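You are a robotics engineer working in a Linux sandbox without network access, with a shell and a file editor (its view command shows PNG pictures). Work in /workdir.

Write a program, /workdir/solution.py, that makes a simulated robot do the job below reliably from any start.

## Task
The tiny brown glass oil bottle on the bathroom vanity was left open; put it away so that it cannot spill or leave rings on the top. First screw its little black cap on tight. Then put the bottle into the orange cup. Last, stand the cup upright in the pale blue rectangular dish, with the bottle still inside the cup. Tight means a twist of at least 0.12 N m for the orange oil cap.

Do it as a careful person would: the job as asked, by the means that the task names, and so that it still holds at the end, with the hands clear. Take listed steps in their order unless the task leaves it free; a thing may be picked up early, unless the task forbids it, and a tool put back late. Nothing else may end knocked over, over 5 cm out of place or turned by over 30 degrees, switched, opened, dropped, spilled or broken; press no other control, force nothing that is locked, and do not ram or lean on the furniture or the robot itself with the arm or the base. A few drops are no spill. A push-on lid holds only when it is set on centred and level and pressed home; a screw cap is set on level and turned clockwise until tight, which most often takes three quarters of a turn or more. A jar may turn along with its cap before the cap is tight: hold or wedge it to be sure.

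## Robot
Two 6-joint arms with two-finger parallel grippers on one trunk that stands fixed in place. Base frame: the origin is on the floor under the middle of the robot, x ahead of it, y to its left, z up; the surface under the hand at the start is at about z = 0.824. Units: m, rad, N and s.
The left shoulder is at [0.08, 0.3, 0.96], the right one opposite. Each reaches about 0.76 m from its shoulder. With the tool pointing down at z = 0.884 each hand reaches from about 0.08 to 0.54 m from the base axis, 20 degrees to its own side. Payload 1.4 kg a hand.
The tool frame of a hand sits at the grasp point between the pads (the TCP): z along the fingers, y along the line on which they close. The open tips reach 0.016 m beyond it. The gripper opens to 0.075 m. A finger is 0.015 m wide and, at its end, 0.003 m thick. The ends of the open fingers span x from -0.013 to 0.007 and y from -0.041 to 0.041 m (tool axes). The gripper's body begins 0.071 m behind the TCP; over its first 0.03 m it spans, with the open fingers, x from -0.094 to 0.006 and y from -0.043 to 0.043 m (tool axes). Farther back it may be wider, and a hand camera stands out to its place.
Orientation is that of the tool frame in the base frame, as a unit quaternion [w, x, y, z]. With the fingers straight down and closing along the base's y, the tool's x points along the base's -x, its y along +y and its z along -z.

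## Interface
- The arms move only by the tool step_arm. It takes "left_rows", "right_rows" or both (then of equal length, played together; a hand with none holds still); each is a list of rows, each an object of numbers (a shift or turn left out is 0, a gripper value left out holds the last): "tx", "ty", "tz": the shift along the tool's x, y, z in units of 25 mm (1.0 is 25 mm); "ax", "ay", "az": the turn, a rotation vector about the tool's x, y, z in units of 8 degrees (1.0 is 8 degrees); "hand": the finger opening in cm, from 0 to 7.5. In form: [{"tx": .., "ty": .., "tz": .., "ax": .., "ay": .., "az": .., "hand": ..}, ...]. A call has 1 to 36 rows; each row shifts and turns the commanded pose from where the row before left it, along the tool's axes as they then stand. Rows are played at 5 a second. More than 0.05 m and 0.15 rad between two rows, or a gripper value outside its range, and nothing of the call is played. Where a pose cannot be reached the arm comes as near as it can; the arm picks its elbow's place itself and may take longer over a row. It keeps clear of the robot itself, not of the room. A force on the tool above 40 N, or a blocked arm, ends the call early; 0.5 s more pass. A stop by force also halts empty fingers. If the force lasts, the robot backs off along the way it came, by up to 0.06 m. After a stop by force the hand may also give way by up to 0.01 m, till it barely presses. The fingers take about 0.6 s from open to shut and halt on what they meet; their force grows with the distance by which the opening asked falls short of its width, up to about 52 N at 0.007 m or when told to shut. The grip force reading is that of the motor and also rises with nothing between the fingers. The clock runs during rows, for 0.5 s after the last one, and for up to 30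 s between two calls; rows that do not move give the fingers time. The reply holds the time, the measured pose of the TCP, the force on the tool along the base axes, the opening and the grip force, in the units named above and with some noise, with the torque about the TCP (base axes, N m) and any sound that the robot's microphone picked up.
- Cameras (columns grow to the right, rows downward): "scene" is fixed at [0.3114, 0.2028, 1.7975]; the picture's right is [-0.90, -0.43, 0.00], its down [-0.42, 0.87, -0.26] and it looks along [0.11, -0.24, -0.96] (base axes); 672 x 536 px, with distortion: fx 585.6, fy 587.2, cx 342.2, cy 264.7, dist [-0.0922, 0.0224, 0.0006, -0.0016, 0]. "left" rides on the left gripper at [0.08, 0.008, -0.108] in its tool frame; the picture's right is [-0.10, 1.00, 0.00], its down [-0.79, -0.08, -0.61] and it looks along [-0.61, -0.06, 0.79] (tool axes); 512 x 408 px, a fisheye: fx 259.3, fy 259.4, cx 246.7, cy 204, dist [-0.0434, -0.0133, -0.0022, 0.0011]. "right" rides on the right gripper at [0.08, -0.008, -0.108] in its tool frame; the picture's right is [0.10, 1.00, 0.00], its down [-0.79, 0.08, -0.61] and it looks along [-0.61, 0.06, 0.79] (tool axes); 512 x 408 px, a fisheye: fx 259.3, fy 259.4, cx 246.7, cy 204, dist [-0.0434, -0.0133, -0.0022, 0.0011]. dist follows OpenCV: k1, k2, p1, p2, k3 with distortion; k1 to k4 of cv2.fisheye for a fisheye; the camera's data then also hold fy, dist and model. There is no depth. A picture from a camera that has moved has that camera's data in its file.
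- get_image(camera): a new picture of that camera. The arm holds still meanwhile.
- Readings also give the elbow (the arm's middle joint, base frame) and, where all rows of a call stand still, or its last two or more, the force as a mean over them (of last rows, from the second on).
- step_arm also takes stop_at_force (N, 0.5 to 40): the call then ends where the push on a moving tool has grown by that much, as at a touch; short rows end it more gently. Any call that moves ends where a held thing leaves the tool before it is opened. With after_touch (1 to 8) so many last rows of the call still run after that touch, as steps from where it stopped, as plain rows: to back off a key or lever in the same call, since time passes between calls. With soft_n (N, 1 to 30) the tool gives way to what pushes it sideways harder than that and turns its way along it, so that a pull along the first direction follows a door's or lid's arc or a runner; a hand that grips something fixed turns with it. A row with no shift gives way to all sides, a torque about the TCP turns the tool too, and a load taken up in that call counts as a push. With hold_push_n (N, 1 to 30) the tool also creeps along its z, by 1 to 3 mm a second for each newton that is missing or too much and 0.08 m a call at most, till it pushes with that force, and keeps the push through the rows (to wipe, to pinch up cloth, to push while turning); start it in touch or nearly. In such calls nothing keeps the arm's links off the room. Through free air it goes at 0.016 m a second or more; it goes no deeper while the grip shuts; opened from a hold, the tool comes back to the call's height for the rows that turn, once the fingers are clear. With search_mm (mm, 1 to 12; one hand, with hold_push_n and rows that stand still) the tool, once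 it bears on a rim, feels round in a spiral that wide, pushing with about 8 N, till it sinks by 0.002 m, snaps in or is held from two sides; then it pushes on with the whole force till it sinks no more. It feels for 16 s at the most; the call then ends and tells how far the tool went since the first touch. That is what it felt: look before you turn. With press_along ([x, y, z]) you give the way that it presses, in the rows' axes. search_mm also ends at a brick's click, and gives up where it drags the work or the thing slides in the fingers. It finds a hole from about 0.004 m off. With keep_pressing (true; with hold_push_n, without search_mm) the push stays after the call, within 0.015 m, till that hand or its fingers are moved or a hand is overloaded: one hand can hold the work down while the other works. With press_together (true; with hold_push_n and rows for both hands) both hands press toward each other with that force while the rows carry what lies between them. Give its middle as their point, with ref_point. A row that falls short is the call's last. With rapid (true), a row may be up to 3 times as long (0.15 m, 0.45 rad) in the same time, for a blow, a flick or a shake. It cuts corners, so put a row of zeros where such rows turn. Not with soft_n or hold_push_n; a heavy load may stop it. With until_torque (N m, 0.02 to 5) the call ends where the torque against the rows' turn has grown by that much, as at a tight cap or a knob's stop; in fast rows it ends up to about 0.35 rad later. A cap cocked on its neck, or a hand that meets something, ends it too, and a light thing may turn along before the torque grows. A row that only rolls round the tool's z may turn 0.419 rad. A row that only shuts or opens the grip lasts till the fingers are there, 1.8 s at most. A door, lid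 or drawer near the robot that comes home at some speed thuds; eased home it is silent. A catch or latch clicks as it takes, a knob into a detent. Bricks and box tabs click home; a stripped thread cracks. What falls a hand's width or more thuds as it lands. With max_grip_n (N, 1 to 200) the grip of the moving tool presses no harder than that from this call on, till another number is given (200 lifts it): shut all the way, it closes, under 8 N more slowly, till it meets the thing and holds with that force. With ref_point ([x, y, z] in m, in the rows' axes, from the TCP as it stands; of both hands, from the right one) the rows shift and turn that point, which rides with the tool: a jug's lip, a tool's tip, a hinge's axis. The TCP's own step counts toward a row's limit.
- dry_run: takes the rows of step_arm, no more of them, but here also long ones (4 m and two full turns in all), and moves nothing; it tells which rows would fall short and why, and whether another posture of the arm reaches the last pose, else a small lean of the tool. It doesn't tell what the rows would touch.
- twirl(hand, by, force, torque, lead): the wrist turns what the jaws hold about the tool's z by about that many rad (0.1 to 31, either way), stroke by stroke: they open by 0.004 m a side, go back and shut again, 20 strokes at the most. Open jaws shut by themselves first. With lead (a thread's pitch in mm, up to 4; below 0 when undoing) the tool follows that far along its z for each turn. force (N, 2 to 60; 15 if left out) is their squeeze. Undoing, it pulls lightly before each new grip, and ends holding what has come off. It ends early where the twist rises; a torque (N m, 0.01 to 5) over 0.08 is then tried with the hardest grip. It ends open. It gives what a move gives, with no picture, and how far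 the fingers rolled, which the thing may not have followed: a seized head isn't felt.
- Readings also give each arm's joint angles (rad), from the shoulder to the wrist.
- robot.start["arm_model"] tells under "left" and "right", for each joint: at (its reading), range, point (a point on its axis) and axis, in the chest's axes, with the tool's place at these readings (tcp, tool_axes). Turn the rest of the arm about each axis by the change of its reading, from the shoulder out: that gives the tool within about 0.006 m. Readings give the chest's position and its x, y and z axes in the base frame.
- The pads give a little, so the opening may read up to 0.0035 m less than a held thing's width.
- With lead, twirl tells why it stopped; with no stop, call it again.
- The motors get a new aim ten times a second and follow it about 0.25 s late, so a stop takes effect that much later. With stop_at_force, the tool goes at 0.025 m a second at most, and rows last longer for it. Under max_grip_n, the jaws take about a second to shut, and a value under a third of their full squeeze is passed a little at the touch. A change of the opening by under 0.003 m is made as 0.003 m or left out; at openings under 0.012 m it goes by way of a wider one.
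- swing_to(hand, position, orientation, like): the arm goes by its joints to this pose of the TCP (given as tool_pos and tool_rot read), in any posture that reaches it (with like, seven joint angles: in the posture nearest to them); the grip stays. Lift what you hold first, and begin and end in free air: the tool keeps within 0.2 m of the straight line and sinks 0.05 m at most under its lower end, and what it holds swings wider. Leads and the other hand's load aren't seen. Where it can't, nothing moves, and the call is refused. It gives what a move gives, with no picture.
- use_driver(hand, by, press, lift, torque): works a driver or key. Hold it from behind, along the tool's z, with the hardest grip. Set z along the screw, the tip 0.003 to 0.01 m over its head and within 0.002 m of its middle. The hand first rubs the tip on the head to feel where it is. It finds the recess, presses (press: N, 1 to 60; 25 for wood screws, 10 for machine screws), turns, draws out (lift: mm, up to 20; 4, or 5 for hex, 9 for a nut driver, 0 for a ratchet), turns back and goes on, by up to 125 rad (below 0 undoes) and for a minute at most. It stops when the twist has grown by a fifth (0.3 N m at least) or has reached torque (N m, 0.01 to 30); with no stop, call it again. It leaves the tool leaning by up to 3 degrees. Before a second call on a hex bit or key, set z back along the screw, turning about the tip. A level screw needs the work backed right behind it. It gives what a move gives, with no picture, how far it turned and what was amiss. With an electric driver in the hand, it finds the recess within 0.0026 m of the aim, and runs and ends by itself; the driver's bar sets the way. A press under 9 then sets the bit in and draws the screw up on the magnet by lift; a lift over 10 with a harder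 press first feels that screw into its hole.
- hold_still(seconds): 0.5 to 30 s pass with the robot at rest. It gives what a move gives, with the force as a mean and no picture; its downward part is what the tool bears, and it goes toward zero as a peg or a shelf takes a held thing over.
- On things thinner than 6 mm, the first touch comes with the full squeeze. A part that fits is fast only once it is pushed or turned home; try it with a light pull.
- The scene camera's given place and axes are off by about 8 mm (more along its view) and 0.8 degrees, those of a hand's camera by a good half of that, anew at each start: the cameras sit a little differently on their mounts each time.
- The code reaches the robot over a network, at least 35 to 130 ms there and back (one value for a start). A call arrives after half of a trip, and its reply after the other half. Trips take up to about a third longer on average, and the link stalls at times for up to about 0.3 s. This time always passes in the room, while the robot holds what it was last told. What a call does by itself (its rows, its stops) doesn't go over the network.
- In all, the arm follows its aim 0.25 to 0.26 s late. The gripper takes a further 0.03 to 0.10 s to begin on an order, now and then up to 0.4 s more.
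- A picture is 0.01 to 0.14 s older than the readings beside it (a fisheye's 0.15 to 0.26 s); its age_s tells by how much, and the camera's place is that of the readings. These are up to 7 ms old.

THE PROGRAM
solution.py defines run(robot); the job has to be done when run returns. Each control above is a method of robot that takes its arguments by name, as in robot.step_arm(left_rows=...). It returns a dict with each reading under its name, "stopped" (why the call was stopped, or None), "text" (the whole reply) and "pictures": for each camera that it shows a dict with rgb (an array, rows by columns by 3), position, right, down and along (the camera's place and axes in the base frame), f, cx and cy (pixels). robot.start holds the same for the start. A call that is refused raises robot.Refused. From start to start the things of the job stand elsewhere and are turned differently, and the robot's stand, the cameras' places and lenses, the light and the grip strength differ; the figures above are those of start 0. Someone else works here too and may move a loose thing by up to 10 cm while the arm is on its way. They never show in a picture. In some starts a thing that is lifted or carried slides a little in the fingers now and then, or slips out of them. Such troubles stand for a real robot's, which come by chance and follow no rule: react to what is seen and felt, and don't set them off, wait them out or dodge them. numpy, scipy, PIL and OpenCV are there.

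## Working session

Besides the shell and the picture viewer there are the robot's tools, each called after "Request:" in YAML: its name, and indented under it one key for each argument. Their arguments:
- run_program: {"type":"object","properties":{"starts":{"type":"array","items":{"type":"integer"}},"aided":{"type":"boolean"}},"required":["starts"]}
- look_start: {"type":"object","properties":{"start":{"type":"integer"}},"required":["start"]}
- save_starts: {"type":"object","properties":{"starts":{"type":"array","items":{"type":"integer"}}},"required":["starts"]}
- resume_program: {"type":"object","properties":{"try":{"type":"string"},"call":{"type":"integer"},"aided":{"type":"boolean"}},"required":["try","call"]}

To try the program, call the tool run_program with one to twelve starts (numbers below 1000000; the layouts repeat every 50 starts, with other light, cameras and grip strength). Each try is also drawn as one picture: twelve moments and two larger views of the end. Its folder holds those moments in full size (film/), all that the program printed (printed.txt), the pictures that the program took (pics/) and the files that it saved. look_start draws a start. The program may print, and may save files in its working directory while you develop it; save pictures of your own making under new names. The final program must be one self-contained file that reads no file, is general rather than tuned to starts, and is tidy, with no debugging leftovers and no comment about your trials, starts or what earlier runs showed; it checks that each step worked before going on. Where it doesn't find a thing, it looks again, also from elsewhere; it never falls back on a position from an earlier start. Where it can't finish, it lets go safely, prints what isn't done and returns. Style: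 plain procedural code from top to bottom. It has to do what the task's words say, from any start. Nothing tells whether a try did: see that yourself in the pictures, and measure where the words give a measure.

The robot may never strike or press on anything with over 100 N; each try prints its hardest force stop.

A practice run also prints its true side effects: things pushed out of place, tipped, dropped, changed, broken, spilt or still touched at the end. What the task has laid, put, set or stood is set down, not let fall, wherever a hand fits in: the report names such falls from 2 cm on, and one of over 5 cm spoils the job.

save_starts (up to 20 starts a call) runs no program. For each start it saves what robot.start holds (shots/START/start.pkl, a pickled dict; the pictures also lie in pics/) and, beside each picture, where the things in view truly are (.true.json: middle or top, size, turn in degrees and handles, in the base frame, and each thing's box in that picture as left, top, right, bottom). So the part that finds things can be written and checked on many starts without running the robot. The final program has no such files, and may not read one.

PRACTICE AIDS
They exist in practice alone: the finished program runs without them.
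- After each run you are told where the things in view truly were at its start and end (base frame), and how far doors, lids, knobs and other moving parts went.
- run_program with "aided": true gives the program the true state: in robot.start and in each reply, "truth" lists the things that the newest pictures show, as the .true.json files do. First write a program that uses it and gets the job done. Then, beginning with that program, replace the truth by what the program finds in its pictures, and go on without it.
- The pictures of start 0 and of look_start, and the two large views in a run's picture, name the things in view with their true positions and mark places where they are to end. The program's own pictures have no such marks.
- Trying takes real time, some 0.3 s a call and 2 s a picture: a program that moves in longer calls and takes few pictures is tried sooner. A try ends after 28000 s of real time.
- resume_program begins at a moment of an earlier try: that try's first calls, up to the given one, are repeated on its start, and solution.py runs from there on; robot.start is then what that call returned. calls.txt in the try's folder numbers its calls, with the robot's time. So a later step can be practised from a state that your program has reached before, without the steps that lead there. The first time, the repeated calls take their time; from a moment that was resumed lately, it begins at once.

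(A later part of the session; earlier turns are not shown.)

```bash
cd /workdir && cat src/d_look.py && cat src/dev.py && cat exp/x11.py && cat tools/ed.py
```

```text
# ---------------------------------------------------------------- looking

def look(camera):
    """Corrects the belief by a new picture and seeks what is missing.

    Gives the things that it shows in their places, and those that it shows to have been moved.
    """
    if camera in HANDS:
        come_to_rest(camera)
    view = take_view(camera)
    found, moved = study(view), set()
    for name in ("cup", "bottle", "cap"):
        if name in S["loose"] and not found.get(name) and (name in found or name not in S["known"]):
            old = place_of(name) if name in S["known"] else None
            S["known"].discard(name)
            pose = find_thing(view, name, old) if name != "cap" or "bottle" in S["known"] else None
            if pose and (old is None or flat_distance(pose[0], old) > 4 * MM):
                if pose[1][2, 2] > 0.5:
                    stand_at(name, pose[0], 0.03)
                else:
                    lay_at(name, pose)
                found[name] = refine(view, name)
                moved.add(name)
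            elif old is not None:
                S["known"].add(name)
    if (camera == "scene" or not S["dish"]) and find_dish(view):
        moved.add("dish")
    return {name for name in found if found[name]}, moved


def refine(view, name):
    """Fits one newly found thing to the picture."""
    x, P, fits = fit_outlines(view, [name], {name: slopes(lambda x: seen_from(view, name, x))}, 8)
    if fits[name][0] < LEAST_FIT[name]:
        S["known"].discard(name)
        return False
    S["x"], S["P"] = x, (P + P.T) / 2
    return True


def view_from(hand, target, swing, tilt, distance):
    """Looks at a point with a hand's camera, from so far round from the line to the shoulder."""
    axes = leaning(bearing(target - shoulder(hand)) + swing * DEG, tilt * DEG)
    sight = axes @ turn([0, -0.4, 0]) @ UP
    for extra in (0, 0.03, 0.06, 0.1):
        pose = target - sight * (distance + extra) - axes @ S["mount"][hand][0], axes
        if reachable(hand, pose) and clearances(hand, pose, opening(hand)).min() > 0.035 and pose[0][2] > TOP + 0.08:
            travel(hand, pose)
            return look(hand)[0]
    return set()


def park(hand):
    if np.linalg.norm(tool_pose(hand)[0] - parked(hand)[0]) > 0.02:
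        travel(hand, parked(hand))


def missing(names):
    return [name for name in names if not (S["dish"] if name == "dish" else name in S["known"])]


def locate(*names):
    """Makes sure that these things are found, looking from above and then along the top with the hands."""
    free = [hand for hand in HANDS if hand not in S["holder"].values()]
    for hand in free:
        park(hand)
    S["known"] -= S["loose"].intersection(names) - look("scene")[0]
    views = [("left", 0.06, 0.45, 0, 25), ("left", 0.06, 0.2, 0, 25), ("right", 0.14, 0.1, 0, 20),
             ("left", 0.06, 0.45, -25, 45), ("left", 0.06, 0.25, 25, 45), ("right", 0.06, 0.2, -20, 45)]
    for hand, deep, along, swing, tilt in views:
        if hand in free and missing(names):
            view_from(hand, apply(S["vanity"], np.array([deep, along, 0.02])), swing, tilt, 0.28)
            park(hand)
    if missing(names):
        raise Trouble("not to be seen on the top: " + ", ".join(missing(names)))


def survey():
    """Finds the things and looks at them from several sides, which also shows how far the arms are off."""
    for hand in HANDS:
        go(hand, *raised(tool_pose(hand), 0.15), parked(hand))
    find_vanity(take_view("scene"))
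    locate("cup", "bottle")
    for hand, views in (("left", [("cup", 0, 25, 0.25), ("bottle", -8, 20, 0.24), ("cup", -15, 50, 0.24)]),
                        ("right", [("bottle", 0, 15, 0.22), ("bottle", -20, 40, 0.24), ("bottle", 8, 45, 0.2)])):
        for name, swing, tilt, distance in views:
            if name in S["known"]:
                view_from(hand, place_of(name) + UP * 0.03, swing, tilt, distance)
        park(hand)
    find_vanity(take_view("scene"))
    S["dish"] = None
    locate("dish")
    S["done"].add("things found")




# ======== DEV ONLY
import pickle as _pk, time as _time, traceback as _tb
np.set_printoptions(precision=2,suppress=True,linewidth=220)
DEV={'log':[],'truth':{},'n':0,'save':True}
TN={'orange oil cap':'cap','orange oil bottle':'bottle','orange cup':'cup','soap dish':'dish'}
class _Rec:
    def __init__(s,r): s.r=r; s.start=r.start; s.Refused=r.Refused; DEV['log']=[('start',{},r.start)]; DEV['truth']={}; DEV['n']=0; DEV['stops']=0; s.note(r.start)
    def note(s,r):
        for t in r.get('truth',[]) or []:
            if t['name'] in TN: DEV['truth'][TN[t['name']]]=t
    def __getattr__(s,name):
        def f(**k):
            r=getattr(s.r,name)(**k); s.note(r)
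            if 'truth' in r: r=dict(r,truth=[t for t in r['truth'] if t['name'] in TN])
            DEV['log'].append((name,k,r))
            if name!='dry_run':
                ex=[l for l in r.get('text','').split('\n') if not l.startswith(('time','left_','right_','chest','taken','left joints allow','right joints allow'))]
                if r.get('stopped') or ex: print('   !!',len(DEV['log'])-1,name,ex)
            return r
        return f
def overlay(view,sc=2):
    im=cv2.resize(np.asarray(view['rgb'])[...,::-1].copy(),None,fx=sc,fy=sc,interpolation=cv2.INTER_CUBIC)
    for name in (['fingers'] if view['camera'] in HANDS else [])+sorted(S['known']):
        cam=seen_from(view,name); px=project(view,cam,outline_of(view,name,cam)[0]); vis=sample(clear_pixels(view,name),px)
        for u,v in zip(px,vis):
            x,y=((u+.5)*sc-.5).round().astype(int)
            if 0<=x<im.shape[1] and 0<=y<im.shape[0]: im[y,x]=(0,255,0) if v else (255,0,255)
    return im
_fit=fit_outlines
def fit_outlines(view,names,J,*a):
    o=_fit(view,names,J,*a); view.setdefault('fits',{}).update(o[2]); return o
def terr(name):
    t=DEV['truth'].get(name)
    if not t or name not in S['known']: return ''
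    p,R=thing_pose(name); c=p+R[:,2]*{'cap':.008,'bottle':.0295,'cup':.0425}[name]
    return f"{name}{((c-t['centre'])*1e3).round(1)}t{np.degrees(np.arccos(R[2,2])):.0f}/{t['tilt']}"
_study=study
def study(view):
    t=_time.process_time(); o=_study(view); DEV['n']+=1
    print(f" pic{DEV['n']} {view['camera']}",' '.join(f"{k}:{v[0]:.2f}/{v[1]:.2f}"+('' if o.get(k) else '!') for k,v in view.get('fits',{}).items()),'|',' '.join(terr(n) for n in SHAPES),f'{_time.process_time()-t:.1f}s')
    if DEV['save']: cv2.imwrite(f"o{DEV['n']:03d}.jpg",overlay(view),[cv2.IMWRITE_JPEG_QUALITY,92])
    return o
_search=search
def search(view,name,rests,near=None):
    t=_time.process_time(); o=_search(view,name,rests,near); print('   search',view['camera'],name,len(rests),o[1] and (o[1][0]*1e3,o[1][1][:,2]),round(o[0],2),f'{_time.process_time()-t:.1f}s'); return o
def tr(tag=''):
    T=DEV['truth']; print('  T',tag,S['now']['time'],' '.join(f"{n}{[round(v*1e3) for v in T[n]['centre']]}y{T[n]['yaw']:.0f}t{T[n]['tilt']}" for n in('cap','bottle','cup') if n in T))
def st(h,tag=''):
    n=S['now']; print('  ',tag,h,'p',tool_pose(h)[0]*1e3,'lag',difference(S['aim'][h],read_pose(h))*np.r_[[1e3]*3,[57.3]*3],'F',n[h+'_wrist_force'],'T',n[h+'_ft_torque'],'w',n[h+'_width'],n[h+'_finger_force'])
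def _trace(name,after=None):
    f=globals()[name]
    def g(*a,**k):
        show=[(np.round(x,3).tolist() if isinstance(x,(np.ndarray,float)) else [n for n in GRIPS if GRIPS[n] is x][0] if isinstance(x,dict) else 'fn' if callable(x) else x) for x in a]
        print(f"> {name} {show} call {len(DEV['log'])-1} t={S['now']['time']:.0f}")
        o=f(*a,**k)
        if after: after(o,*a)
        return o
    globals()[name]=g
def rel(tag=''):
    az=azimuth_of(tool_pose('left')); F=turn(UP*az); r=cap_from_neck(az); T=DEV['truth']; b=thing_pose('bottle'); c=thing_pose('cap')
    if 'cap' in T and 'bottle' in T: print('  ',tag,'rel',(r*1e3).round(1),'ctr',((apply(c,UP*.008)-apply(b,UP*.0295))@F*1e3).round(1),'TRUE',((np.array(T['cap']['centre'])-T['bottle']['centre'])@F*1e3).round(),T['cap']['tilt'],T['bottle']['tilt'])
    else: print('  ',tag,'rel',(r*1e3).round(1))
_ease=ease
def ease(hand,shift,twist=0*UP):
    _ease(hand,shift,twist)
    if S['holder']['cap']=='left' and S['holder']['bottle'] and np.linalg.norm(cap_from_neck(0))<.03: rel('ease %.1f'%(shift[2]*1e3))
def _tw(o,*a):
    n=S['now']; T=DEV['truth']; print('     twist',o,'turned %.0f'%(S['turned']/DEG),*[f"{k} y{T[k]['yaw']} t{T[k]['tilt']} {T[k]['centre']}" for k in('cap','bottle') if k in T],[r[2]['left_ft_torque'][2] for r in DEV['log'][-2:-1]],[r[2]['right_ft_torque'][2] for r in DEV['log'][-2:-1]])
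for _n in('survey','put_cap_on','tighten_cap','put_bottle_in_cup','put_cup_in_dish','let_go','shift_thing','move_cup','set_down','stand_bottle_up','leave_at','seat_cap','carry','locate'): _trace(_n)
_trace('grasp',lambda o,h,*a:(st(h),tr())); _trace('lower',lambda o,h,*a:(st(h),tr())); _trace('release',lambda o,*a:tr()); _trace('twist_cap',_tw)
_trace('hold_bottle',lambda o,*a:print('   turning',{k:np.round(np.array(v)/DEG).tolist() for k,v in S['turning'].items()}))
STEPS={k:globals()[f.__name__] for k,f in STEPS.items()}
_run=run
_print=print
def print(*a,**k):
    if DEV.get('file'):
        _print(*a,**k,file=DEV['file'],flush=True)
        if not str(a[0]).startswith(('trouble','done','not done','RESULT','restored')): return
    _print(*a,**k)
def run(robot):
    if DEV['save']: DEV['file']=open('dev.txt','w')
    try: _run(_Rec(robot))
    finally: _pk.dump(DEV['log'],open('log.pkl','wb'))

def run(robot):
    import pickle
    class F: start=pickle.load(open('/workdir/shots/42/start.pkl','rb'))
    begin(F); S['robot']=robot; take_reply(robot.start); S['aim']={h:read_pose(h) for h in HANDS}
    S['done']|={'cap on','cap tight'}; S['loose'].discard('cap')
    S["shape"]["bottle"] = SHAPES["bottle"][:1] + [SHAPES["cap"][0] + UP * CAP_SEAT]
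    survey()
    rng=np.random.default_rng(3); g=GRIPS['lying']
    def T(): t=DEV['truth'].get('bottle',{}); return t.get('centre'),t.get('tilt')
    def recover(tag):
        for _ in range(4):
            try:
                locate('cup','bottle'); a=T()
                if lean_of('bottle')>30*DEG: stand_bottle_up()
                print('RESULT',tag,'from',a,'to',T(),'t',round(S['now']['time'])); return True
            except (Trouble,robot.Refused) as e: print('trouble:',e); clear_hands()
    ok=recover('natural')
    for n in range(5):
        if not ok: return
        try:
            for h in HANDS[::(-1)**n]:
                m,az=best_azimuth(h,g,place_of('bottle'),NEARLY_LEVEL,0.02)
                if m>-1: break
            spots=[(p,d) for p,d in handy_ways_to_lie() if takes_lying(h,p,d,-4*DEG)]
            if not spots:
                h='right'; m,az=best_azimuth(h,g,place_of('bottle'),NEARLY_LEVEL,0.02); spots=[(p,d) for p,d in handy_ways_to_lie() if takes_lying(h,p,d,-4*DEG)]
            p,d=spots[0]
            grasp(h,g,az,NEARLY_LEVEL); leave_at(h,grip_pose(g,p,d,-4*DEG)); look(h); locate('cup','bottle')
            d0=bearing(thing_pose('bottle')[1][:,2])
            for _ in range(3000):
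                h=HANDS[rng.integers(2)]; back=rng.choice([0,np.pi]); t=rng.choice([0,15,25,35])*DEG; d=rng.uniform(-np.pi,np.pi)
                mid=apply(S['vanity'],np.array([rng.uniform(.04,.07),rng.uniform(.1,.22),.0136])); p=mid-UP*.027
                if gaps_to_things(mid+np.outer([-.027,0,.04],heading(d)),['bottle']).min()<.03: continue
                a,b=grip_pose(g,place_for(g),d0+back,t),grip_pose(g,p,d+back,t)
                if takes_lying(h,place_for(g),d0+back,t) and takes_lying(h,p,d+back,t) and all(reachable(h,shifted(between(a,b,u),UP*.02)) for u in(.25,.5,.75)): break
            else: raise Trouble('no test pose')
            grasp(h,g,d0+back,t); leave_at(h,b); park(h); S['known'].discard('bottle')
        except (Trouble,robot.Refused) as e: print('trouble in setup:',e); clear_hands()
        ok=recover(n)
    for f in (put_bottle_in_cup,put_cup_in_dish): f()
    print('done')
def sub(f,a,b,n=1):
    f='/workdir/src/'+f; s=open(f).read(); assert s.count(a)==n,(f,a,s.count(a)); open(f,'w').write(s.replace(a,b))
```

```bash
cd /workdir && cat src/b_see.py
```

```text
# ---------------------------------------------------------------- cameras

def stated_pose(picture):
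    axes = np.array([picture["right"], picture["down"], picture["along"]]).T
    return np.array(picture["position"]), Rotation.from_matrix(axes).as_matrix()


def camera_pose(view, x=None):
    name = view["camera"]
    v = value(("camera", name), x)
    pose = compose(tool_pose(name, x), S["mount"][name]) if name in HANDS else stated_pose(view)
    return compose(pose, (v[:3], turn(v[3:])))


def bend(angle, k):
    a2 = angle * angle
    return angle * (1 + a2 * (k[0] + a2 * (k[1] + a2 * (k[2] + a2 * k[3]))))


def project(view, camera, points):
    """Pixels of points given in the frame in which the camera has this pose."""
    v, k = (points - camera[0]) @ camera[1], view["dist"]
    if view["model"] == "fisheye":
        r = np.hypot(v[..., 0], v[..., 1]) + 1e-12
        scale = bend(np.minimum(np.arctan2(r, v[..., 2]), 1.7), k) / r
        u, w = v[..., 0] * scale, v[..., 1] * scale
    else:
        depth = np.maximum(v[..., 2], 0.02)
        a, b = v[..., 0] / depth, v[..., 1] / depth
        r2 = np.minimum(a * a + b * b, 1.5)
        scale = 1 + r2 * (k[0] + r2 * (k[1] + r2 * k[4]))
        u = a * scale + 2 * k[2] * a * b + k[3] * (r2 + 2 * a * a)
        w = b * scale + k[2] * (r2 + 2 * b * b) + 2 * k[3] * a * b
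    return np.stack([view["f"] * u + view["cx"], view["fy"] * w + view["cy"]], -1)


def fisheye_rays(view):
    """The line of sight of each pixel, in the camera's axes."""
    if view["camera"] not in S["rays"]:
        rows, columns = np.indices(view["lit"].shape)
        u, w = (columns - view["cx"]) / view["f"], (rows - view["cy"]) / view["fy"]
        r, angles = np.hypot(u, w) + 1e-9, np.linspace(0, 1.5, 100)
        angle = np.interp(r, bend(angles, view["dist"]), angles)
        S["rays"][view["camera"]] = np.stack([u / r * np.sin(angle), w / r * np.sin(angle), np.cos(angle)], -1)
    return S["rays"][view["camera"]]


def take_view(camera):
    """A new picture, with its colours set against those of the vanity's top."""
    view = dict(S["robot"].get_image(camera=camera)["pictures"][camera], camera=camera)
    if camera in HANDS:
        S["read"][camera] = compose(stated_pose(view), inverse(S["mount"][camera]))
    view["raw"] = np.asarray(view["rgb"], np.float32)
    view["lit"] = cv2.erode((cv2.blur(view["raw"].max(2), (5, 5)) > 4).astype(np.uint8), np.ones((7, 7), np.uint8),
                            borderType=cv2.BORDER_CONSTANT, borderValue=0) > 0
    if camera not in S["white"]:
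        S["white"][camera] = top_colour(view)
    view["colour"] = cv2.GaussianBlur(view["raw"], (0, 0), 0.6) / S["white"][camera]
    return view


def top_colour(view):
    """The tint of what is bright at the height of the top ahead of the robot, which is mostly that top."""
    pixels = project(view, camera_pose(view), grid(np.arange(0.4, 0.85, 0.005), np.arange(-0.25, 0.25, 0.005), TOP))
    colours = sample(view["raw"], pixels)[sample(view["lit"], pixels)]
    level = colours.max(1)
    colour = np.median(colours[level >= np.median(level)], axis=0)
    return colour / colour.mean()


def sample(image, pixels):
    at = [pixels[..., 1], pixels[..., 0]]
    if image.ndim == 2:
        return map_coordinates(image, at, order=0)
    return np.stack([map_coordinates(image[..., c], at, order=1, mode="nearest") for c in range(3)], -1)


def ramp(v, low, high):
    return np.clip((v - low) / (high - low), 0, 1)


def likeness(name, colour):
    """How much a colour looks like that of this thing, from 0 to 1."""
    logs = np.log(colour + 10)
    red, yellow, level = logs[..., 0] - logs[..., 1], logs[..., 1] - logs[..., 2], colour.max(-1)
    if name == "cup":
        return ramp(red, 0.15, 0.3) * ramp(yellow, 0.2, 0.4) * ramp(level, 35, 65)
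    if name == "bottle":
        return ramp(-level, -150, -110) * ramp(red, -0.1, 0.05)
    return ramp(-level, -180, -140) * ramp(-red, -0.35, -0.15)


def contrast(name, inside, outside):
    """How much these colours on either side of an edge look like the outline of this thing."""
    darker = np.log(outside.max(-1) + 10) - np.log(inside.max(-1) + 10)
    if name == "cup":
        shaded = ramp(np.log((inside[..., 0] + 10) / (inside[..., 1] + 10)), 0.1, 0.25) * ramp(darker, 0.5, 0.9)
        return np.maximum(likeness(name, inside), shaded) * (1 - likeness(name, outside))
    return likeness(name, inside) * ramp(darker, 0.15, 0.5)


# ---------------------------------------------------------------- outlines

def part_outline(corners, eye, step):
    """Points round the outline of a convex part seen from eye, and the way it runs at each."""
    forward = unit(corners.mean(0) - eye)
    across = unit(np.cross(forward, np.eye(3)[np.argmin(np.abs(forward))]))
    v = (corners - eye) @ np.array([across, np.cross(forward, across), forward]).T
    flat = v[:, :2] / np.maximum(v[:, 2:], 0.05 * np.linalg.norm(v, axis=1, keepdims=True))
    order = cv2.convexHull((flat * 1000).astype(np.float32), clockwise=False, returnPoints=False)[:, 0]
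    order = np.r_[order, order[0]]
    lengths = np.arccos(np.clip((unit(v[order[1:]]) * unit(v[order[:-1]])).sum(1), -1, 1)) + 1e-9
    arc = np.r_[0, np.cumsum(lengths)]
    at = np.linspace(0, arc[-1], int(np.clip(arc[-1] / step, 16, 240)), endpoint=False)
    points = np.stack([np.interp(at, arc, corners[order, i]) for i in range(3)], 1)
    return points, unit(np.roll(points, -1, 0) - np.roll(points, 1, 0))


def pixels_and_normals(view, camera, points, ways):
    pixels = project(view, camera, points)
    along = unit(project(view, camera, points + ways * 1e-4) - pixels)
    return pixels, np.stack([along[..., 1], -along[..., 0]], -1)


def shape_outline(view, camera, parts):
    """The outline of a shape in its own frame, in which the camera has this pose."""
    outlines = [part_outline(part, camera[0], 1.5 / view["f"]) for part in parts]
    if len(parts) > 1:
        polygons = [project(view, camera, points).astype(np.float32) for points, _ in outlines]
        for i, (points, ways) in enumerate(outlines):
            free = [all(cv2.pointPolygonTest(other, (float(u), float(v)), True) < -0.5
                        for j, other in enumerate(polygons) if j != i) for u, v in polygons[i]]
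            outlines[i] = points[free], ways[free]
    return np.vstack([o[0] for o in outlines]), np.vstack([o[1] for o in outlines])


def finger_outline(hand):
    points, ways = [], []
    for side in (-1, 1):
        edge = (FINGER_EDGE + [0, opening(hand) / 2, 0]) * [1, side, 1]
        for a, b, n in zip(edge, edge[1:], (8, 10, 3, 2, 14, 14)):
            points += [a + (b - a) * (i + 0.5) / n for i in range(n)]
            ways += [unit(b - a) * side] * n
    return np.array(points), np.array(ways)


def outline_of(view, name, camera, most=1000):
    """Points on the outline, the way it runs there and how far each can be trusted."""
    if name == "fingers":
        points, ways = finger_outline(view["camera"])
    else:
        points, ways = shape_outline(view, camera, S["shape"][name])
    holder = S["holder"].get(name)
    if holder and name != "cup" and (holder != view["camera"] or S["grip"][holder] is GRIPS["body"]):
        low, high = S["grip"][holder]["bare"]
        bare = (points[:, 2] > low) & (points[:, 2] < high)
        if bare.sum() > 4:
            points, ways = points[bare], ways[bare]
    keep = slice(None, None, max(1, len(points) // most))
    trust = np.where((points[:, 2] < LABEL_TOP) & (name == "bottle"), 0.2, 1.0)
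    return points[keep], ways[keep], trust[keep]


def paint(view, camera, parts):
    mask = np.zeros(view["lit"].shape, np.uint8)
    for part in parts:
        if ((part - camera[0]) @ camera[1][:, 2]).max() > 0.01:
            pixels = project(view, camera, part_outline(part, camera[0], 0.02)[0])
            cv2.fillPoly(mask, [np.round(np.clip(pixels, -2000, 2000)).astype(np.int32)], 1)
    return mask


def grown(mask, by):
    return cv2.dilate(mask, cv2.getStructuringElement(cv2.MORPH_ELLIPSE, (2 * by + 1, 2 * by + 1))) > 0


def covered(view, name, x):
    """The pixels where the hands hide this thing, or the vanity's edge does for a camera that hangs below it."""
    camera, mask = camera_pose(view, x), ~view["lit"]
    for hand in HANDS:
        own = hand == view["camera"]
        if own or hand != S["holder"].get(name) or name == "cup" or view["camera"] == "scene":
            parts = hand_shape(opening(hand))[:10 if own else None]
            mask = mask | grown(paint(view, compose(inverse(tool_pose(hand, x)), camera), parts), 2 if own else 4)
        if view["camera"] == "scene":
            joints = S["stance"][hand]["points"]
            block = slab([((-45, 45), (-45, 45), z) for z in (-45, 45)])
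            links = [np.vstack([a + block, b + block]) for a, b in zip(joints, joints[1:])]
            mask = mask | (paint(view, camera, links) > 0)
    below = TOP + 4 * MM - camera[0][2]
    if below > 0:
        eye, axes = compose(inverse(S["vanity"]), camera)
        rays = fisheye_rays(view) @ axes.T
        crossing = eye[:2] + rays[..., :2] * below / np.maximum(rays[..., 2:], 1e-3)
        mask = mask | (rays[..., 2] < 0) | (crossing.min(-1) > -4 * MM)
    return mask


def clear_pixels(view, name, x=None):
    """Where the outline of this thing, or of the fingers, can show."""
    camera = camera_pose(view, x)
    hidden = ~view["lit"] if name == "fingers" else covered(view, name, x)
    for other in S["known"] - {name}:
        pose = thing_pose(other, x)
        if other == "cup" and name in S["known"]:
            place = thing_pose(name, x)[0]
            if flat_distance(place, camera[0]) < flat_distance(pose[0], camera[0]) - radius("cup"):
                continue
        hidden = hidden | grown(paint(view, compose(inverse(pose), camera), S["shape"][other]), 2)
    return (~hidden).astype(np.uint8)


def seen_from(view, name, x=None):
    """The camera's pose in the frame of a thing, or in that of its own tool for the fingers."""
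    frame = tool_pose(view["camera"], x) if name == "fingers" else thing_pose(name, x)
    return compose(inverse(frame), camera_pose(view, x))


def pixel_slopes(view, camera, points):
    """How the pixels of these points move as the camera shifts and turns."""
    pixels = project(view, camera, points)
    return np.stack([(project(view, (camera[0] + e[:3], turn(e[3:]) @ camera[1]), points) - pixels) / 1e-6
                     for e in np.eye(6) * 1e-6], -1)


def outline_score(view, name, pixels, normals, trust, clear, least_visible=0.3):
    """The share of the visible outline that the picture bears out."""
    gap = normals * (2.5 if name == "cup" else 1.8)
    weight = sample(clear, pixels) * trust
    fits = contrast(name, sample(view["colour"], pixels - gap), sample(view["colour"], pixels + gap))
    return (fits * weight).sum(-1) / np.maximum(weight.sum(-1), least_visible * trust.sum())


def find_edges(view, name, pixels, normals, reach):
    """How far along each normal the thing's edge lies, and how sure that is."""
    steps = np.arange(-reach - 2, reach + 2.01, 0.5)
    along = pixels[:, None] + normals[:, None] * steps[:, None]
    raw, colour = sample(view["raw"], along), sample(view["colour"], along)
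    slope = np.linalg.norm(raw[:, 2:] - raw[:, :-2], axis=2)
    fits = contrast(name, colour[:, :-8], colour[:, 8:])
    best = np.argmax(slope[:, 3:-3] * fits * np.exp(-0.5 * (steps[4:-4] / reach) ** 2), axis=1)
    rows = np.arange(len(best))
    near = best[:, None] + np.arange(7)
    peak = slope[rows, best + 3]
    weights = np.maximum(slope[rows[:, None], near] - 0.3 * peak[:, None], 0) + 1e-9
    return (weights * steps[near + 1]).sum(1) / weights.sum(1), fits[rows, best] * ramp(peak, 4, 25)


def rough_match(view, name, J, x, P, widest):
    """Slides the outline as far as it is in doubt, by widest pixels at most, and pulls x to the best fit."""
    camera, clear = seen_from(view, name, x), clear_pixels(view, name, x)
    points, ways, trust = outline_of(view, name, camera, 60)
    pixels, normals = pixels_and_normals(view, camera, points, ways)
    moves = pixel_slopes(view, camera, points) @ J
    middle = pixels - pixels.mean(0)
    H = np.vstack([moves.mean(0), np.einsum("ij,ijk->k", middle, moves) / (middle ** 2).sum()])
    spread = np.sqrt(np.diag(H @ P @ H.T))
    size = np.sqrt((middle ** 2).sum(1).mean())
    spans = np.minimum(3.5 * spread * [1, 1, size] + [3, 3, 0], [widest, widest, 0.25 * size])
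    grids = [np.arange(-(span // 1.5), span // 1.5 + 1) * 1.5 for span in spans]
    tries = np.stack(np.meshgrid(*grids), -1).reshape(-1, 3) / [1, 1, size]
    scores = np.concatenate([outline_score(view, name, pixels + part[:, None, :2] + middle * part[:, None, 2:],
                                           normals, trust, clear)
                             for part in np.array_split(tries, len(tries) // 3000 + 1)])
    scores -= 0.006 * ((tries / (spread + [1, 1, 1 / size])) ** 2).sum(1)
    if scores.max() < 0.25:
        return x, P
    gain = P @ H.T @ np.linalg.inv(H @ P @ H.T + np.diag([1.0, 1.0, 2 / size ** 2]))
    return x + gain @ tries[np.argmax(scores)], P - gain @ H @ P


def fit_outlines(view, names, J, widest=60):
    """The belief that best explains the edges of these things; how well each fits, and how much of it shows."""
    x, P, n = S["x"], S["P"], len(S["x"])
    for name in names:
        x, P = rough_match(view, name, J[name], x, P, widest)
    slack = np.tile([0.25, 0.2, 0.2] if view["camera"] in HANDS else [0.6, 1.0, 1.0], len(names))
    prior = np.diag(np.r_[np.zeros(n), slack ** -2.0])
    prior[:n, :n] = np.linalg.inv(S["P"])
    state, mean = np.r_[x, 0 * slack], np.r_[S["x"], 0 * slack]
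    for reach in (4, 3, 2, 2):
        rows, offsets, weights, shares = [], [], [], []
        for i, name in enumerate(names):
            camera = seen_from(view, name, state[:n])
            points, ways, trust = outline_of(view, name, camera)
            pixels, normals = pixels_and_normals(view, camera, points, ways)
            visible = trust * sample(clear_pixels(view, name, state[:n]), pixels)
            offset, sure = find_edges(view, name, pixels, normals, reach)
            A = np.zeros((len(points), len(state)))
            A[:, :n] = np.einsum("ij,ijk->ik", normals, pixel_slopes(view, camera, points)) @ J[name]
            A[:, n + 3 * i:n + 3 * i + 3] = np.c_[np.ones(len(points)), normals]
            rows.append(A)
            offsets.append(offset - A[:, n:] @ state[n:])
            weights.append(visible * sure ** 2 * min(0.5, 40 / len(points)) / 0.35 ** 2)
            shares.append((visible / trust.sum(), sure))
        A, offset, weight = np.vstack(rows), np.concatenate(offsets), np.concatenate(weights)
        step = np.zeros(len(state))
        for tolerance in (0.6, 0.4, 0.3, 0.3, 0.3):
            w = weight / (1 + ((offset - A @ step) / (tolerance * reach)) ** 2) ** 2
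            information = prior + A.T @ (A * w[:, None])
            step = np.linalg.solve(information, A.T @ (w * offset) - prior @ (state - mean))
        state = state + step
    fits = {}
    for name, A, offset, (visible, sure) in zip(names, rows, offsets, shares):
        good = visible * (sure > 0.3) * (np.abs(offset - A @ step) < 1.0)
        fits[name] = good.sum() / (visible.sum() + 1e-9), visible.sum()
    return state[:n], np.linalg.inv(information)[:n, :n], fits


LEAST_FIT = {"fingers": 0.3, "cup": 0.5, "bottle": 0.4, "cap": 0.55}


def share_in_view(view, name):
    camera = seen_from(view, name)
    points, _, trust = outline_of(view, name, camera)
    return np.average(sample(clear_pixels(view, name), project(view, camera, points)), weights=trust)


def study(view):
    """Corrects the belief by one picture. For each thing in view it tells whether it is where it was thought."""
    names = ["fingers"] if view["camera"] in HANDS else []
    names += [name for name in ("cup", "bottle", "cap") if name in S["known"] and share_in_view(view, name) > 0.25]
    J = {name: slopes(lambda x: seen_from(view, name, x)) for name in names}
    found = {}
    while names:
        x, P, fits = fit_outlines(view, names, J)
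        worst = min(names, key=lambda name: fits[name][0] / LEAST_FIT[name] * (fits[name][1] > 0.2))
        if fits[worst][0] >= LEAST_FIT[worst] and fits[worst][1] > 0.2:
            S["x"], S["P"] = x, (P + P.T) / 2
            break
        if fits[worst][1] > 0.2:
            found[worst] = False
        names.remove(worst)
    found.update({name: True for name in names})
    return found


# ---------------------------------------------------------------- finding things
# The vanity's frame lies on its near right corner, with x into the top and y along the front edge.

def grid(xs, ys, z=0.0):
    x, y = np.meshgrid(xs, ys, indexing="ij")
    return np.stack([x, y, np.full_like(x, z)], -1)


def best_edge(view, origin, angles, offsets, span):
    """The straight line, given by its normal's bearing and its offset, with the bright top on its far side."""
    level = np.log(view["colour"].max(-1) + 10)
    bright, best = np.percentile(level, 90), (-1, 0, 0)
    for angle in angles:
        frame = origin, turn(UP * angle)
        seen = sample(level, project(view, camera_pose(view), apply(frame, grid(offsets, span))))
        step = (seen[4:] - seen[:-4]) * (seen[:-4] > 0)
        scores = (np.sqrt(ramp(step, 0.1, 1.0)) * ramp(seen[4:], bright - 0.45, bright - 0.25)).mean(1)
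        best = max(best, (scores.max(), angle, offsets[2 + np.argmax(scores)]))
    return best


def find_vanity(view):
    """Finds the two edges that face the robot: the front one, which runs off to the left, and the right one."""
    ahead = np.array([0.5, 0, TOP])
    offsets, span = np.arange(-0.35, 0.15, 0.003), np.arange(-0.3, 0.3, 0.005)
    _, angle, _ = best_edge(view, ahead, np.arange(-80, 5, 1.5) * DEG, offsets, span)
    _, angle, offset = best_edge(view, ahead, angle + np.arange(-1.5, 1.6, 0.25) * DEG, offsets, span)
    front = ahead + heading(angle) * offset
    offsets, span = np.arange(-0.5, 0.1, 0.003), np.arange(-0.3, 0, 0.005)
    _, side, offset = best_edge(view, front, [angle + np.pi / 2], offsets, span)
    S["vanity"] = front + heading(side) * offset, turn(UP * angle)


def on_ledge(points):
    """Whether these points lie over the part of the top that runs round the front and right of the basin."""
    x, y, _ = np.moveaxis(apply(inverse(S["vanity"]), points), -1, 0)
    return (x > 0) & (y > 0) & (y < 0.65) & (x < np.where(y < 0.14, 0.34, 0.16))


def search(view, name, rests, near=None):
    """How well this thing's outline fits the picture at best, and where on the top, in one of these poses of rest."""
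    camera, clear = camera_pose(view), clear_pixels(view, name)
    hints = grown((likeness(name, view["colour"]) > 0.4) * clear, 12 if name == "cup" else 3)
    offsets = grid(np.arange(-14, 15, 2), np.arange(-14, 15, 2)).reshape(-1, 3) * MM @ S["vanity"][1].T
    cells = apply(S["vanity"], grid(np.arange(0.015, 0.25, 0.03), np.arange(0.015, 0.65, 0.03))).reshape(-1, 3)
    if near is not None:
        cells = cells[np.linalg.norm(cells - near, axis=1) < 0.14]
    best = 0.0, None
    for pose in (shifted(rest, cell) for cell in cells[on_ledge(cells)] for rest in rests):
        if sample(hints, project(view, camera, apply(pose, UP * 0.7 * height(name)) + offsets)).any():
            eye = compose(inverse(pose), camera)
            points, ways, trust = outline_of(view, name, eye, 40)
            pixels, normals = pixels_and_normals(view, eye, points + (offsets @ pose[1])[:, None], ways)
            scores = outline_score(view, name, pixels, normals, trust, clear, 0.65)
            if scores.max() > best[0]:
                best = scores.max(), shifted(pose, offsets[np.argmax(scores)])
    return best


def find_thing(view, name, near):
    """The pose in which the picture shows this thing, or None. The capped bottle may also have fallen over."""
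    score, pose = search(view, name, [(0 * UP, np.eye(3))], near)
    if name == "bottle" and "cap on" in S["done"] and score < 0.85:
        lying = [(UP * radius(name) - heading(angle) * 0.7 * height(name), turn(UP * angle) @ turn([0, np.pi / 2, 0]))
                 for angle in np.arange(0, 360, 15) * DEG]
        other_score, other = search(view, name, lying, near)
        if other_score > score + 0.1:
            score, pose = other_score, other
    return pose if score > (0.75 if name == "cap" else 0.6) else None


def dish_scores(view, points, angles):
    """How well a rectangle of the dish's size, at each of these points and turns, matches a pale blue patch."""
    camera = camera_pose(view)
    pixels = project(view, camera, points + UP * 0.8 * DISH[2])
    clear = sample(clear_pixels(view, "dish"), pixels) * (unit(camera[0] - points)[..., 2] > 0.55)
    logs = np.log(sample(view["colour"], pixels) + 10)
    blue = logs[..., 2] - logs[..., 0]
    pale = (blue < 0.45) & (logs.max(-1) > np.percentile(logs.max(-1), 90) - 0.9)
    layers = np.dstack([clear] + [clear * pale * ramp(blue, least, 1.4 * least) for least in (0.04, 0.07, 0.11)])
    scores = []
    for angle in angles:
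        beyond = (np.abs(grid(*[np.arange(-32, 33) * DISH_CELL] * 2) @ turn(UP * angle))[..., :2] - DISH[:2]).max(-1)
        inside = ramp(-beyond, -DISH_CELL / 2, DISH_CELL / 2)
        inner, outer = (cv2.filter2D(layers.astype(np.float32), -1, part / part.sum())
                        for part in (inside, (1 - inside) * (beyond < 12 * MM)))
        scores.append((inner[..., 1:] / np.maximum(inner[..., :1], 0.8)
                       - 0.7 * outer[..., 1:] / np.maximum(outer[..., :1], 0.1)).max(-1))
    return np.array(scores)


def find_dish(view):
    """Keeps the dish where it was thought unless the picture clearly shows it elsewhere. Tells whether it does."""
    points = apply(S["vanity"], grid(np.arange(-0.1, 0.45, DISH_CELL), np.arange(-0.1, 0.7, DISH_CELL)))
    angles, least = np.arange(0, np.pi, 5 * DEG), 0.74
    scores = dish_scores(view, points, angles) * on_ledge(points)
    if S["dish"]:
        steps = np.arange(-36, 37) * DISH_CELL
        least = max(least, dish_scores(view, apply(S["dish"], grid(steps, steps)), [0])[0, 35:38, 35:38].max() + 0.08)
    if scores.max() < least:
        return False
    best = np.unravel_index(np.argmax(scores), scores.shape)
    S["dish"] = points[best[1:]], S["vanity"][1] @ turn(UP * angles[best[0]])
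    return True
```

```bash
cd /workdir && cat src/f_cap.py && cat tools/mocklie.py tools/mockall.sh
```

```text
# ---------------------------------------------------------------- capping the bottle
# The right hand holds the bottle low and nearly level, with its camera hanging off the vanity's edge.
# The left hand works above it, from the side.

LEAN = 16 * DEG


def turning_range(place, holder, tilts, first):
    """The longest run of azimuths, clockwise from first, at which the left hand can have the cap on the neck."""
    runs = [[]]
    for azimuth in azimuth_of(holder[0]) + np.arange(first, -136, -7.5) * DEG:
        if all(room_for("left", GRIPS["top"], place, azimuth, tilt, [UP * 0.035], ["cap"], holder) > 0.006
               for tilt in tilts):
            runs[-1].append(azimuth)
        else:
            runs.append([])
    return max(runs, key=len)[:9]


def plan_turning(place, holder, cap_tilt):
    """The azimuths and lean for setting the cap on, and the tilt and azimuths for tightening it, or None."""
    for lean in (LEAN, -LEAN) if cap_tilt < 42 * DEG else (-LEAN,):
        setting = turning_range(place, holder, [cap_tilt, cap_tilt + lean], -90)
        if len(setting) > 1:
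            for tilt in np.array([20, 25, 30, 40]) * DEG:
                stroke = turning_range(place, holder, [tilt], -45)
                if len(stroke) > 4:
                    return {"setting": setting[:4], "lean": lean, "tilt": tilt, "stroke": stroke}
    return None


def plan_hold(place, cap_tilt, least_room):
    """The azimuth and tilt at which the right hand holds a bottle at this place, and the plan of turning, or None."""
    body = GRIPS["body"]
    for tilts in ((88, 85), (81,)):
        for azimuth in bearing(S["vanity"][1][:, 0]) + np.arange(75, 24, -5) * DEG:
            tilt = next((tilt for tilt in np.array(tilts) * DEG
                         if room_for("right", body, place, azimuth, tilt, way_in(body, azimuth)) > least_room), None)
            turning = tilt and plan_turning(place, (grip_pose(body, place, azimuth, tilt), body["width"]), cap_tilt)
            if turning:
                return azimuth, tilt, turning
    return None


def place_to_hold(cap_tilt):
    """The nearest place along the front at which the bottle can be held, also if it ends a little off, or None."""
    misses = np.array([[0, 0, 0], [5, 5, 0], [5, -5, 0]]) * MM @ S["vanity"][1].T
    for depth in (0.035, 0.026, 0.02):
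        for place, gap in front_places("bottle", [depth]):
            if gap > 0.02 and all(plan_hold(place + miss, cap_tilt, 0.01) for miss in misses):
                return place
    return None


def hold_bottle(cap_tilt):
    """Has the right hand hold the bottle, after bringing that to the front if need be."""
    plan = plan_hold(place_of("bottle"), cap_tilt, 0.009)
    if not plan:
        goal = place_to_hold(cap_tilt)
        if goal is None:
            move_cup(lambda: place_to_hold(cap_tilt))
            raise Trouble("there was no room to hold the bottle")
        shift_thing(GRIPS["waist"], goal, WAIST_TILTS)
        plan = plan_hold(place_of("bottle"), cap_tilt, 0.007)
    if not plan:
        raise Trouble("the bottle cannot be held where it stands")
    azimuth, tilt, turning = plan
    grasp("right", GRIPS["body"], azimuth, tilt)
    look("right")
    holder = grip_pose(GRIPS["body"], place_of("bottle"), azimuth, tilt), opening("right")
    S["turning"] = plan_turning(place_of("bottle"), holder, cap_tilt) or turning


def cap_from_neck(azimuth):
    """Where the cap's mouth is from the top of the neck: ahead along azimuth, aside and up."""
    return (place_of("cap") - apply(thing_pose("bottle"), UP * NECK_TOP)) @ turn(UP * azimuth)


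def over_neck(azimuth, offset, lean=0.0):
    """The left hand's pose that has the cap's mouth at this offset from the top of the neck, leaning so far back."""
    bottle = thing_pose("bottle")
    axis = unit(bottle[1][:, 2] - heading(azimuth) * np.tan(lean))
    return bringing("cap", apply(bottle, UP * NECK_TOP) + turn(UP * azimuth) @ offset, azimuth, axis)


def feel_rim(azimuth, way):
    """Brings the cap over the neck and touches the neck's rim with its edge. Gives the height of that touch."""
    behind = np.array([-5.5 * way, 0, 0])
    travel("left", over_neck(azimuth, behind + UP * 0.035), 0.11, step=0.018)
    check_load("left")
    settle("left", over_neck(azimuth, behind + UP * 0.022), 2 * MM, 2)
    check_load("left")
    settle("left", over_neck(azimuth, behind + UP * 0.01), 1.5 * MM, 2)
    ease_to("left", over_neck(azimuth, behind), 2.5)
    if cap_from_neck(azimuth)[2] < -7 * MM:
        raise Trouble("the cap does not meet the neck")
    return cap_from_neck(azimuth)[2]


def comes_off(azimuth, rim):
    """Lifts the cap lightly from the neck. If the thread has taken it, it is pressed down again."""
    ease_to("left", over_neck(azimuth, np.r_[cap_from_neck(azimuth)[:2], rim + 0.011]))
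    if cap_from_neck(azimuth)[2] > rim + 0.003:
        return True
    ease_to("left", over_neck(azimuth, np.r_[cap_from_neck(azimuth)[:2], rim - 0.003]), 3.0)
    return False


def hook_on(azimuth, lean, aside, rim):
    """Draws the leaning cap over the neck until its low edge catches, and rights it. Tells whether it is on."""
    way, caught = np.sign(lean) * MM, rim - 2.7 * MM
    settle("left", over_neck(azimuth, [-4.5 * way, aside, rim + 0.006], lean), 1.2 * MM, 3)
    for forward in range(-3, 19, 3):
        ease_to("left", over_neck(azimuth, [forward * way, aside, rim - 0.002], lean), 2.0)
        ahead, _, up = cap_from_neck(azimuth)
        if up < caught or ahead / way > 8:
            break
    for left_over in (lean, lean / 2):
        ease_to("left", over_neck(azimuth, [ahead - 2.5 * way, aside, rim - 0.003], left_over), 3.0)
    if not holds("left", GRIPS["cap"]):
        raise Trouble("the cap has slipped out")
    return rim - 9 * MM < cap_from_neck(azimuth)[2] < caught


def seat_cap(azimuth, lean):
    rim, asides = feel_rim(azimuth, np.sign(lean) * MM), [0, 2 * MM, -2 * MM]
    while comes_off(azimuth, rim):
        if not asides:
            raise Trouble("the cap does not go over the neck")
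        if hook_on(azimuth, lean, asides.pop(0), rim):
            break


def twist_cap(angle, limit):
    """Turns the cap clockwise while pressing it down, then opens the fingers. Tells whether the twist rose to limit."""
    start, (foot, axes) = tool_pose("left"), thing_pose("bottle")
    aims = [shifted(as_read("left", turned_about(start, foot, -axes[:, 2] * part)), -UP * 0.003)
            for part in np.linspace(0, angle, 5)[1:]]
    stop = command("left", aims, swing=0.05, until_torque=limit)
    twist = (S["now"]["left_ft_torque"][2] - S["now"]["right_ft_torque"][2]) / 2
    stopped = "torque" in (stop or "") or twist > 0.19
    S["turned"] += 0 if stopped else azimuth_of(start) - azimuth_of(tool_pose("left"))
    set_fingers("left", GRIPS["top"]["open"])
    return stopped


def plan_cap():
    return plan_carry(["left"], GRIPS["cap"], None, 0.11, CAP_TILTS)


def put_cap_on():
    locate("cup", "bottle", "cap")
    if not plan_cap():
        move_cup(plan_cap)
        locate("cup", "bottle", "cap")
    plan = plan_cap()
    if not plan:
        raise Trouble("the cap is out of reach")
    _, tilt, azimuth = plan
    hold_bottle(tilt)
    grasp("left", GRIPS["cap"], azimuth, tilt)
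    raise_to("left", 0.02)
    check_load("left")
    setting = S["turning"]["setting"]
    seat_cap(setting[0], S["turning"]["lean"])
    S["turned"] = 0.0
    twist_cap(setting[0] - setting[-1], 0.15)
    del S["grip"]["left"]
    S["holder"]["cap"] = None
    S["known"].discard("cap")
    S["shape"]["bottle"] = SHAPES["bottle"][:1] + [SHAPES["cap"][0] + UP * CAP_SEAT]
    S["done"].add("cap on")


def grip_cap():
    """Takes the open left hand round to the start of a stroke and shuts it on the cap."""
    top, tilt, azimuths = GRIPS["top"], S["turning"]["tilt"], S["turning"]["stroke"]
    point, present = apply(thing_pose("bottle"), UP * top["height"]), azimuth_of(tool_pose("left"))
    way = [tool_at(point, leaning(azimuth, tilt), top["depth"]) for azimuth in azimuths[::-1]
           if azimuth > present - 4 * DEG or azimuth == azimuths[0]]
    go("left", *way, swing=0.14)
    settle("left", way[-1])
    set_fingers("left", 0, top["force"])
    if opening("left") < 0.0135:
        set_fingers("left", top["open"])
        S["done"].discard("cap on")
        S["shape"]["bottle"] = SHAPES["bottle"]
        S["loose"].add("cap")
        raise Trouble("the cap is not on the neck")
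    if not (holds("left", top) and holds("right", GRIPS["body"])):
        raise Trouble("the fingers did not close on the cap")


def tighten_cap():
    """Turns the cap stroke by stroke until three strokes in a row meet its stop."""
    top = GRIPS["top"]
    if "right" not in S["grip"]:
        locate("cup", "bottle")
        hold_bottle(30 * DEG)
        set_fingers("left", top["open"])
        pose = grip_pose(top, place_of("bottle"), S["turning"]["stroke"][-1], S["turning"]["tilt"])
        travel("left", shifted(pose, UP * 0.035))
        look("left")
        go("left", grip_pose(top, place_of("bottle"), azimuth_of(pose), tilt_of(pose)), step=0.005)
    stops = 0
    for _ in range(24):
        grip_cap()
        stopped = twist_cap(np.ptp(S["turning"]["stroke"]), 0.25 if stops else 0.15)
        stops = stops + 1 if stopped and S["turned"] > 120 * DEG else 0
        if stops == 3:
            break
    else:
        raise Trouble("the cap does not run down its thread to the stop")
    S["done"].add("cap tight")
    go("left", shifted(tool_pose("left"), UP * 0.04), step=0.008)
    park("left")
    release("right")


"""python tools/mock.py A B : runs the whole job on layouts A..B with perfect motion and sight; tests planning and code paths."""
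exec(open('/workdir/tools/plan0.py').read())
import traceback
M={}
class Mock(Fake):
    class Refused(Exception): pass
    def step_arm(s,**k):
        hand='left' if 'left_rows' in k else 'right'; r=dict(S['now'],stopped=None,text=''); p=M['cmd'][hand]; M['calls']+=1; M['t']+=.5+.2*len(k[hand+'_rows'])
        for w in k[hand+'_rows']:
            t=np.array([w.get(a,0) for a in('tx','ty','tz')])*.025; a=np.array([w.get(a,0) for a in('ax','ay','az')])*8*DEG
            assert np.linalg.norm(t)<=.05 and np.linalg.norm(a)<=.15
            p=p[0]+p[1]@t,p[1]@turn(a)
            if 'hand' in w:
                wd=w['hand']/100
                if wd==0: wd=M['want']
                r[hand+'_width']=wd
        M['cmd'][hand]=p
        if 'until_torque' in k and S['turned']>350*DEG: r['stopped']='torque'; p=M['cmd'][hand]=read_pose(hand)
        g=S['grip'].get(hand)
        if g:
            foot=compose(tool_pose(hand,None,p),local_pose(g['thing']))[0]; floor=TOP+(.006 if g in(GRIPS['top'],GRIPS['cup']) else 0)
            if g is GRIPS['cap'] and flat_distance(foot,place_of('bottle'))<.03:
                M['n']=M.get('n',0)+(foot[2]<TOP+.06); floor=TOP+(.06 if M['n']<4 else .0545)
            p=shifted(p,UP*max(0,floor-foot[2]))
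        q=solve_joints(hand,p,read_joints(hand))
        if q is None: q=solve_joints(hand,p)
        if q is None: print('   UNREACHABLE',hand); r['text']='out of reach'; M['cmd'][hand]=read_pose(hand); return r
        x,y,z,w=Rotation.from_matrix(p[1]).as_quat(); r[hand+'_tool_pos']=list(p[0]); r[hand+'_tool_rot']=[w,x,y,z]; r[hand+'_joint angles']=list(np.insert(q,2,0))
        return r
def look(camera): M['pics']+=1; return set(S['known']),set()
def bottle_shows_in_cup(v): return 'bottle in cup' in S['done']
_grasp=grasp
def grasp(hand,grip,az,tilt):
    M['want']=grip['width']; M['log'].append(f"{hand[0]}:{[n for n in GRIPS if GRIPS[n] is grip][0]}/{tilt/DEG:.0f}"); _grasp(hand,grip,az,tilt); M['want']=.0182
_passable=passable
def passable(hand,path,care):
    o=_passable(hand,path,care)
    if o and hand in S['grip']: M['log'].append(f"[{max(p[0][2] for p in path)*1e3-path[-1][0][2]*1e3:.0f}{'v' if any(flat_distance(p[0],parked(hand)[0])<.001 for p in path) else ''}]")
    if o and care<1: M['log'].append(f"({hand[0]} care {care})")
    return o
def survey():
    for h in HANDS: go(h,parked(h))
    S['done'].add('things found')
STEPS['things found']=survey
_begin=begin

_release=release
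def release(h,*a): M['log'].append('rel lean %.0f'%(lean_of(S['grip'][h]['thing'])/DEG)); _release(h,*a)
_lower=lower
def lower(h,p): _lower(h,p)
_step=Mock.step_arm
def step(s,**k):
    g=dict(S['grip']); S['grip']={h:v for h,v in g.items() if v is not GRIPS['lying']}; r=_step(s,**k); S['grip']=g; return r
Mock.step_arm=step
rng=np.random.default_rng(int(sys.argv[1]))
for k in range(int(sys.argv[1]),int(sys.argv[2])):
    r=setup(k%30); r.__class__=Mock; t=time.time()
    for h in HANDS: S['x'][S['slot']['sag',h]]=0
    M.clear(); M.update(cmd={h:read_pose(h) for h in HANDS},calls=0,t=0,pics=0,log=[],swing=rng.choice([41,41,30,60]))
    survey(); S['known'].discard('cap'); S['loose'].discard('cap'); S['done']|={'cap on','cap tight'}
    S["shape"]["bottle"] = SHAPES["bottle"][:1] + [SHAPES["cap"][0] + UP * CAP_SEAT]
    while True:
        c=apply(S['vanity'],np.array([rng.uniform(.025,.07),rng.uniform(.12,.36),.0136])); a=rng.uniform(0,2*np.pi)
        if gaps_to_things(c[None],['bottle']).min()>.035: break
    lay_at('bottle',(c-heading(a)*.028,turn(UP*a)@turn([0,np.pi/2,0])))
    try: stand_bottle_up(); res='ok'
    except Trouble as e: res=str(e)
    print(k,vf(c),'->',vf(place_of('bottle')),'dir %.0f'%((a/DEG+180)%360-180),res,' '.join(M['log']),f'{time.time()-t:.0f}s',flush=True)
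#!/bin/sh
# terse whole-job mock on layouts 0..29
cd /workdir; (timeout 550 python3 tools/mock.py 0 15 > /tmp/m1.txt 2>&1 &  timeout 550 python3 tools/mock.py 15 30 > /tmp/m2.txt 2>&1; wait)
cat /tmp/m1.txt /tmp/m2.txt > /tmp/mock.txt; grep -v '^[0-9]' /tmp/mock.txt | sort | uniq -c | cut -c1-150 | head -12
grep -o '[lr]:[a-z]*/[0-9]*\|([lr] care [0-9.]*)' /tmp/mock.txt | sort | uniq -c | awk '{printf "%s x%s; ", $2 $3 $4, $1}'; echo
```

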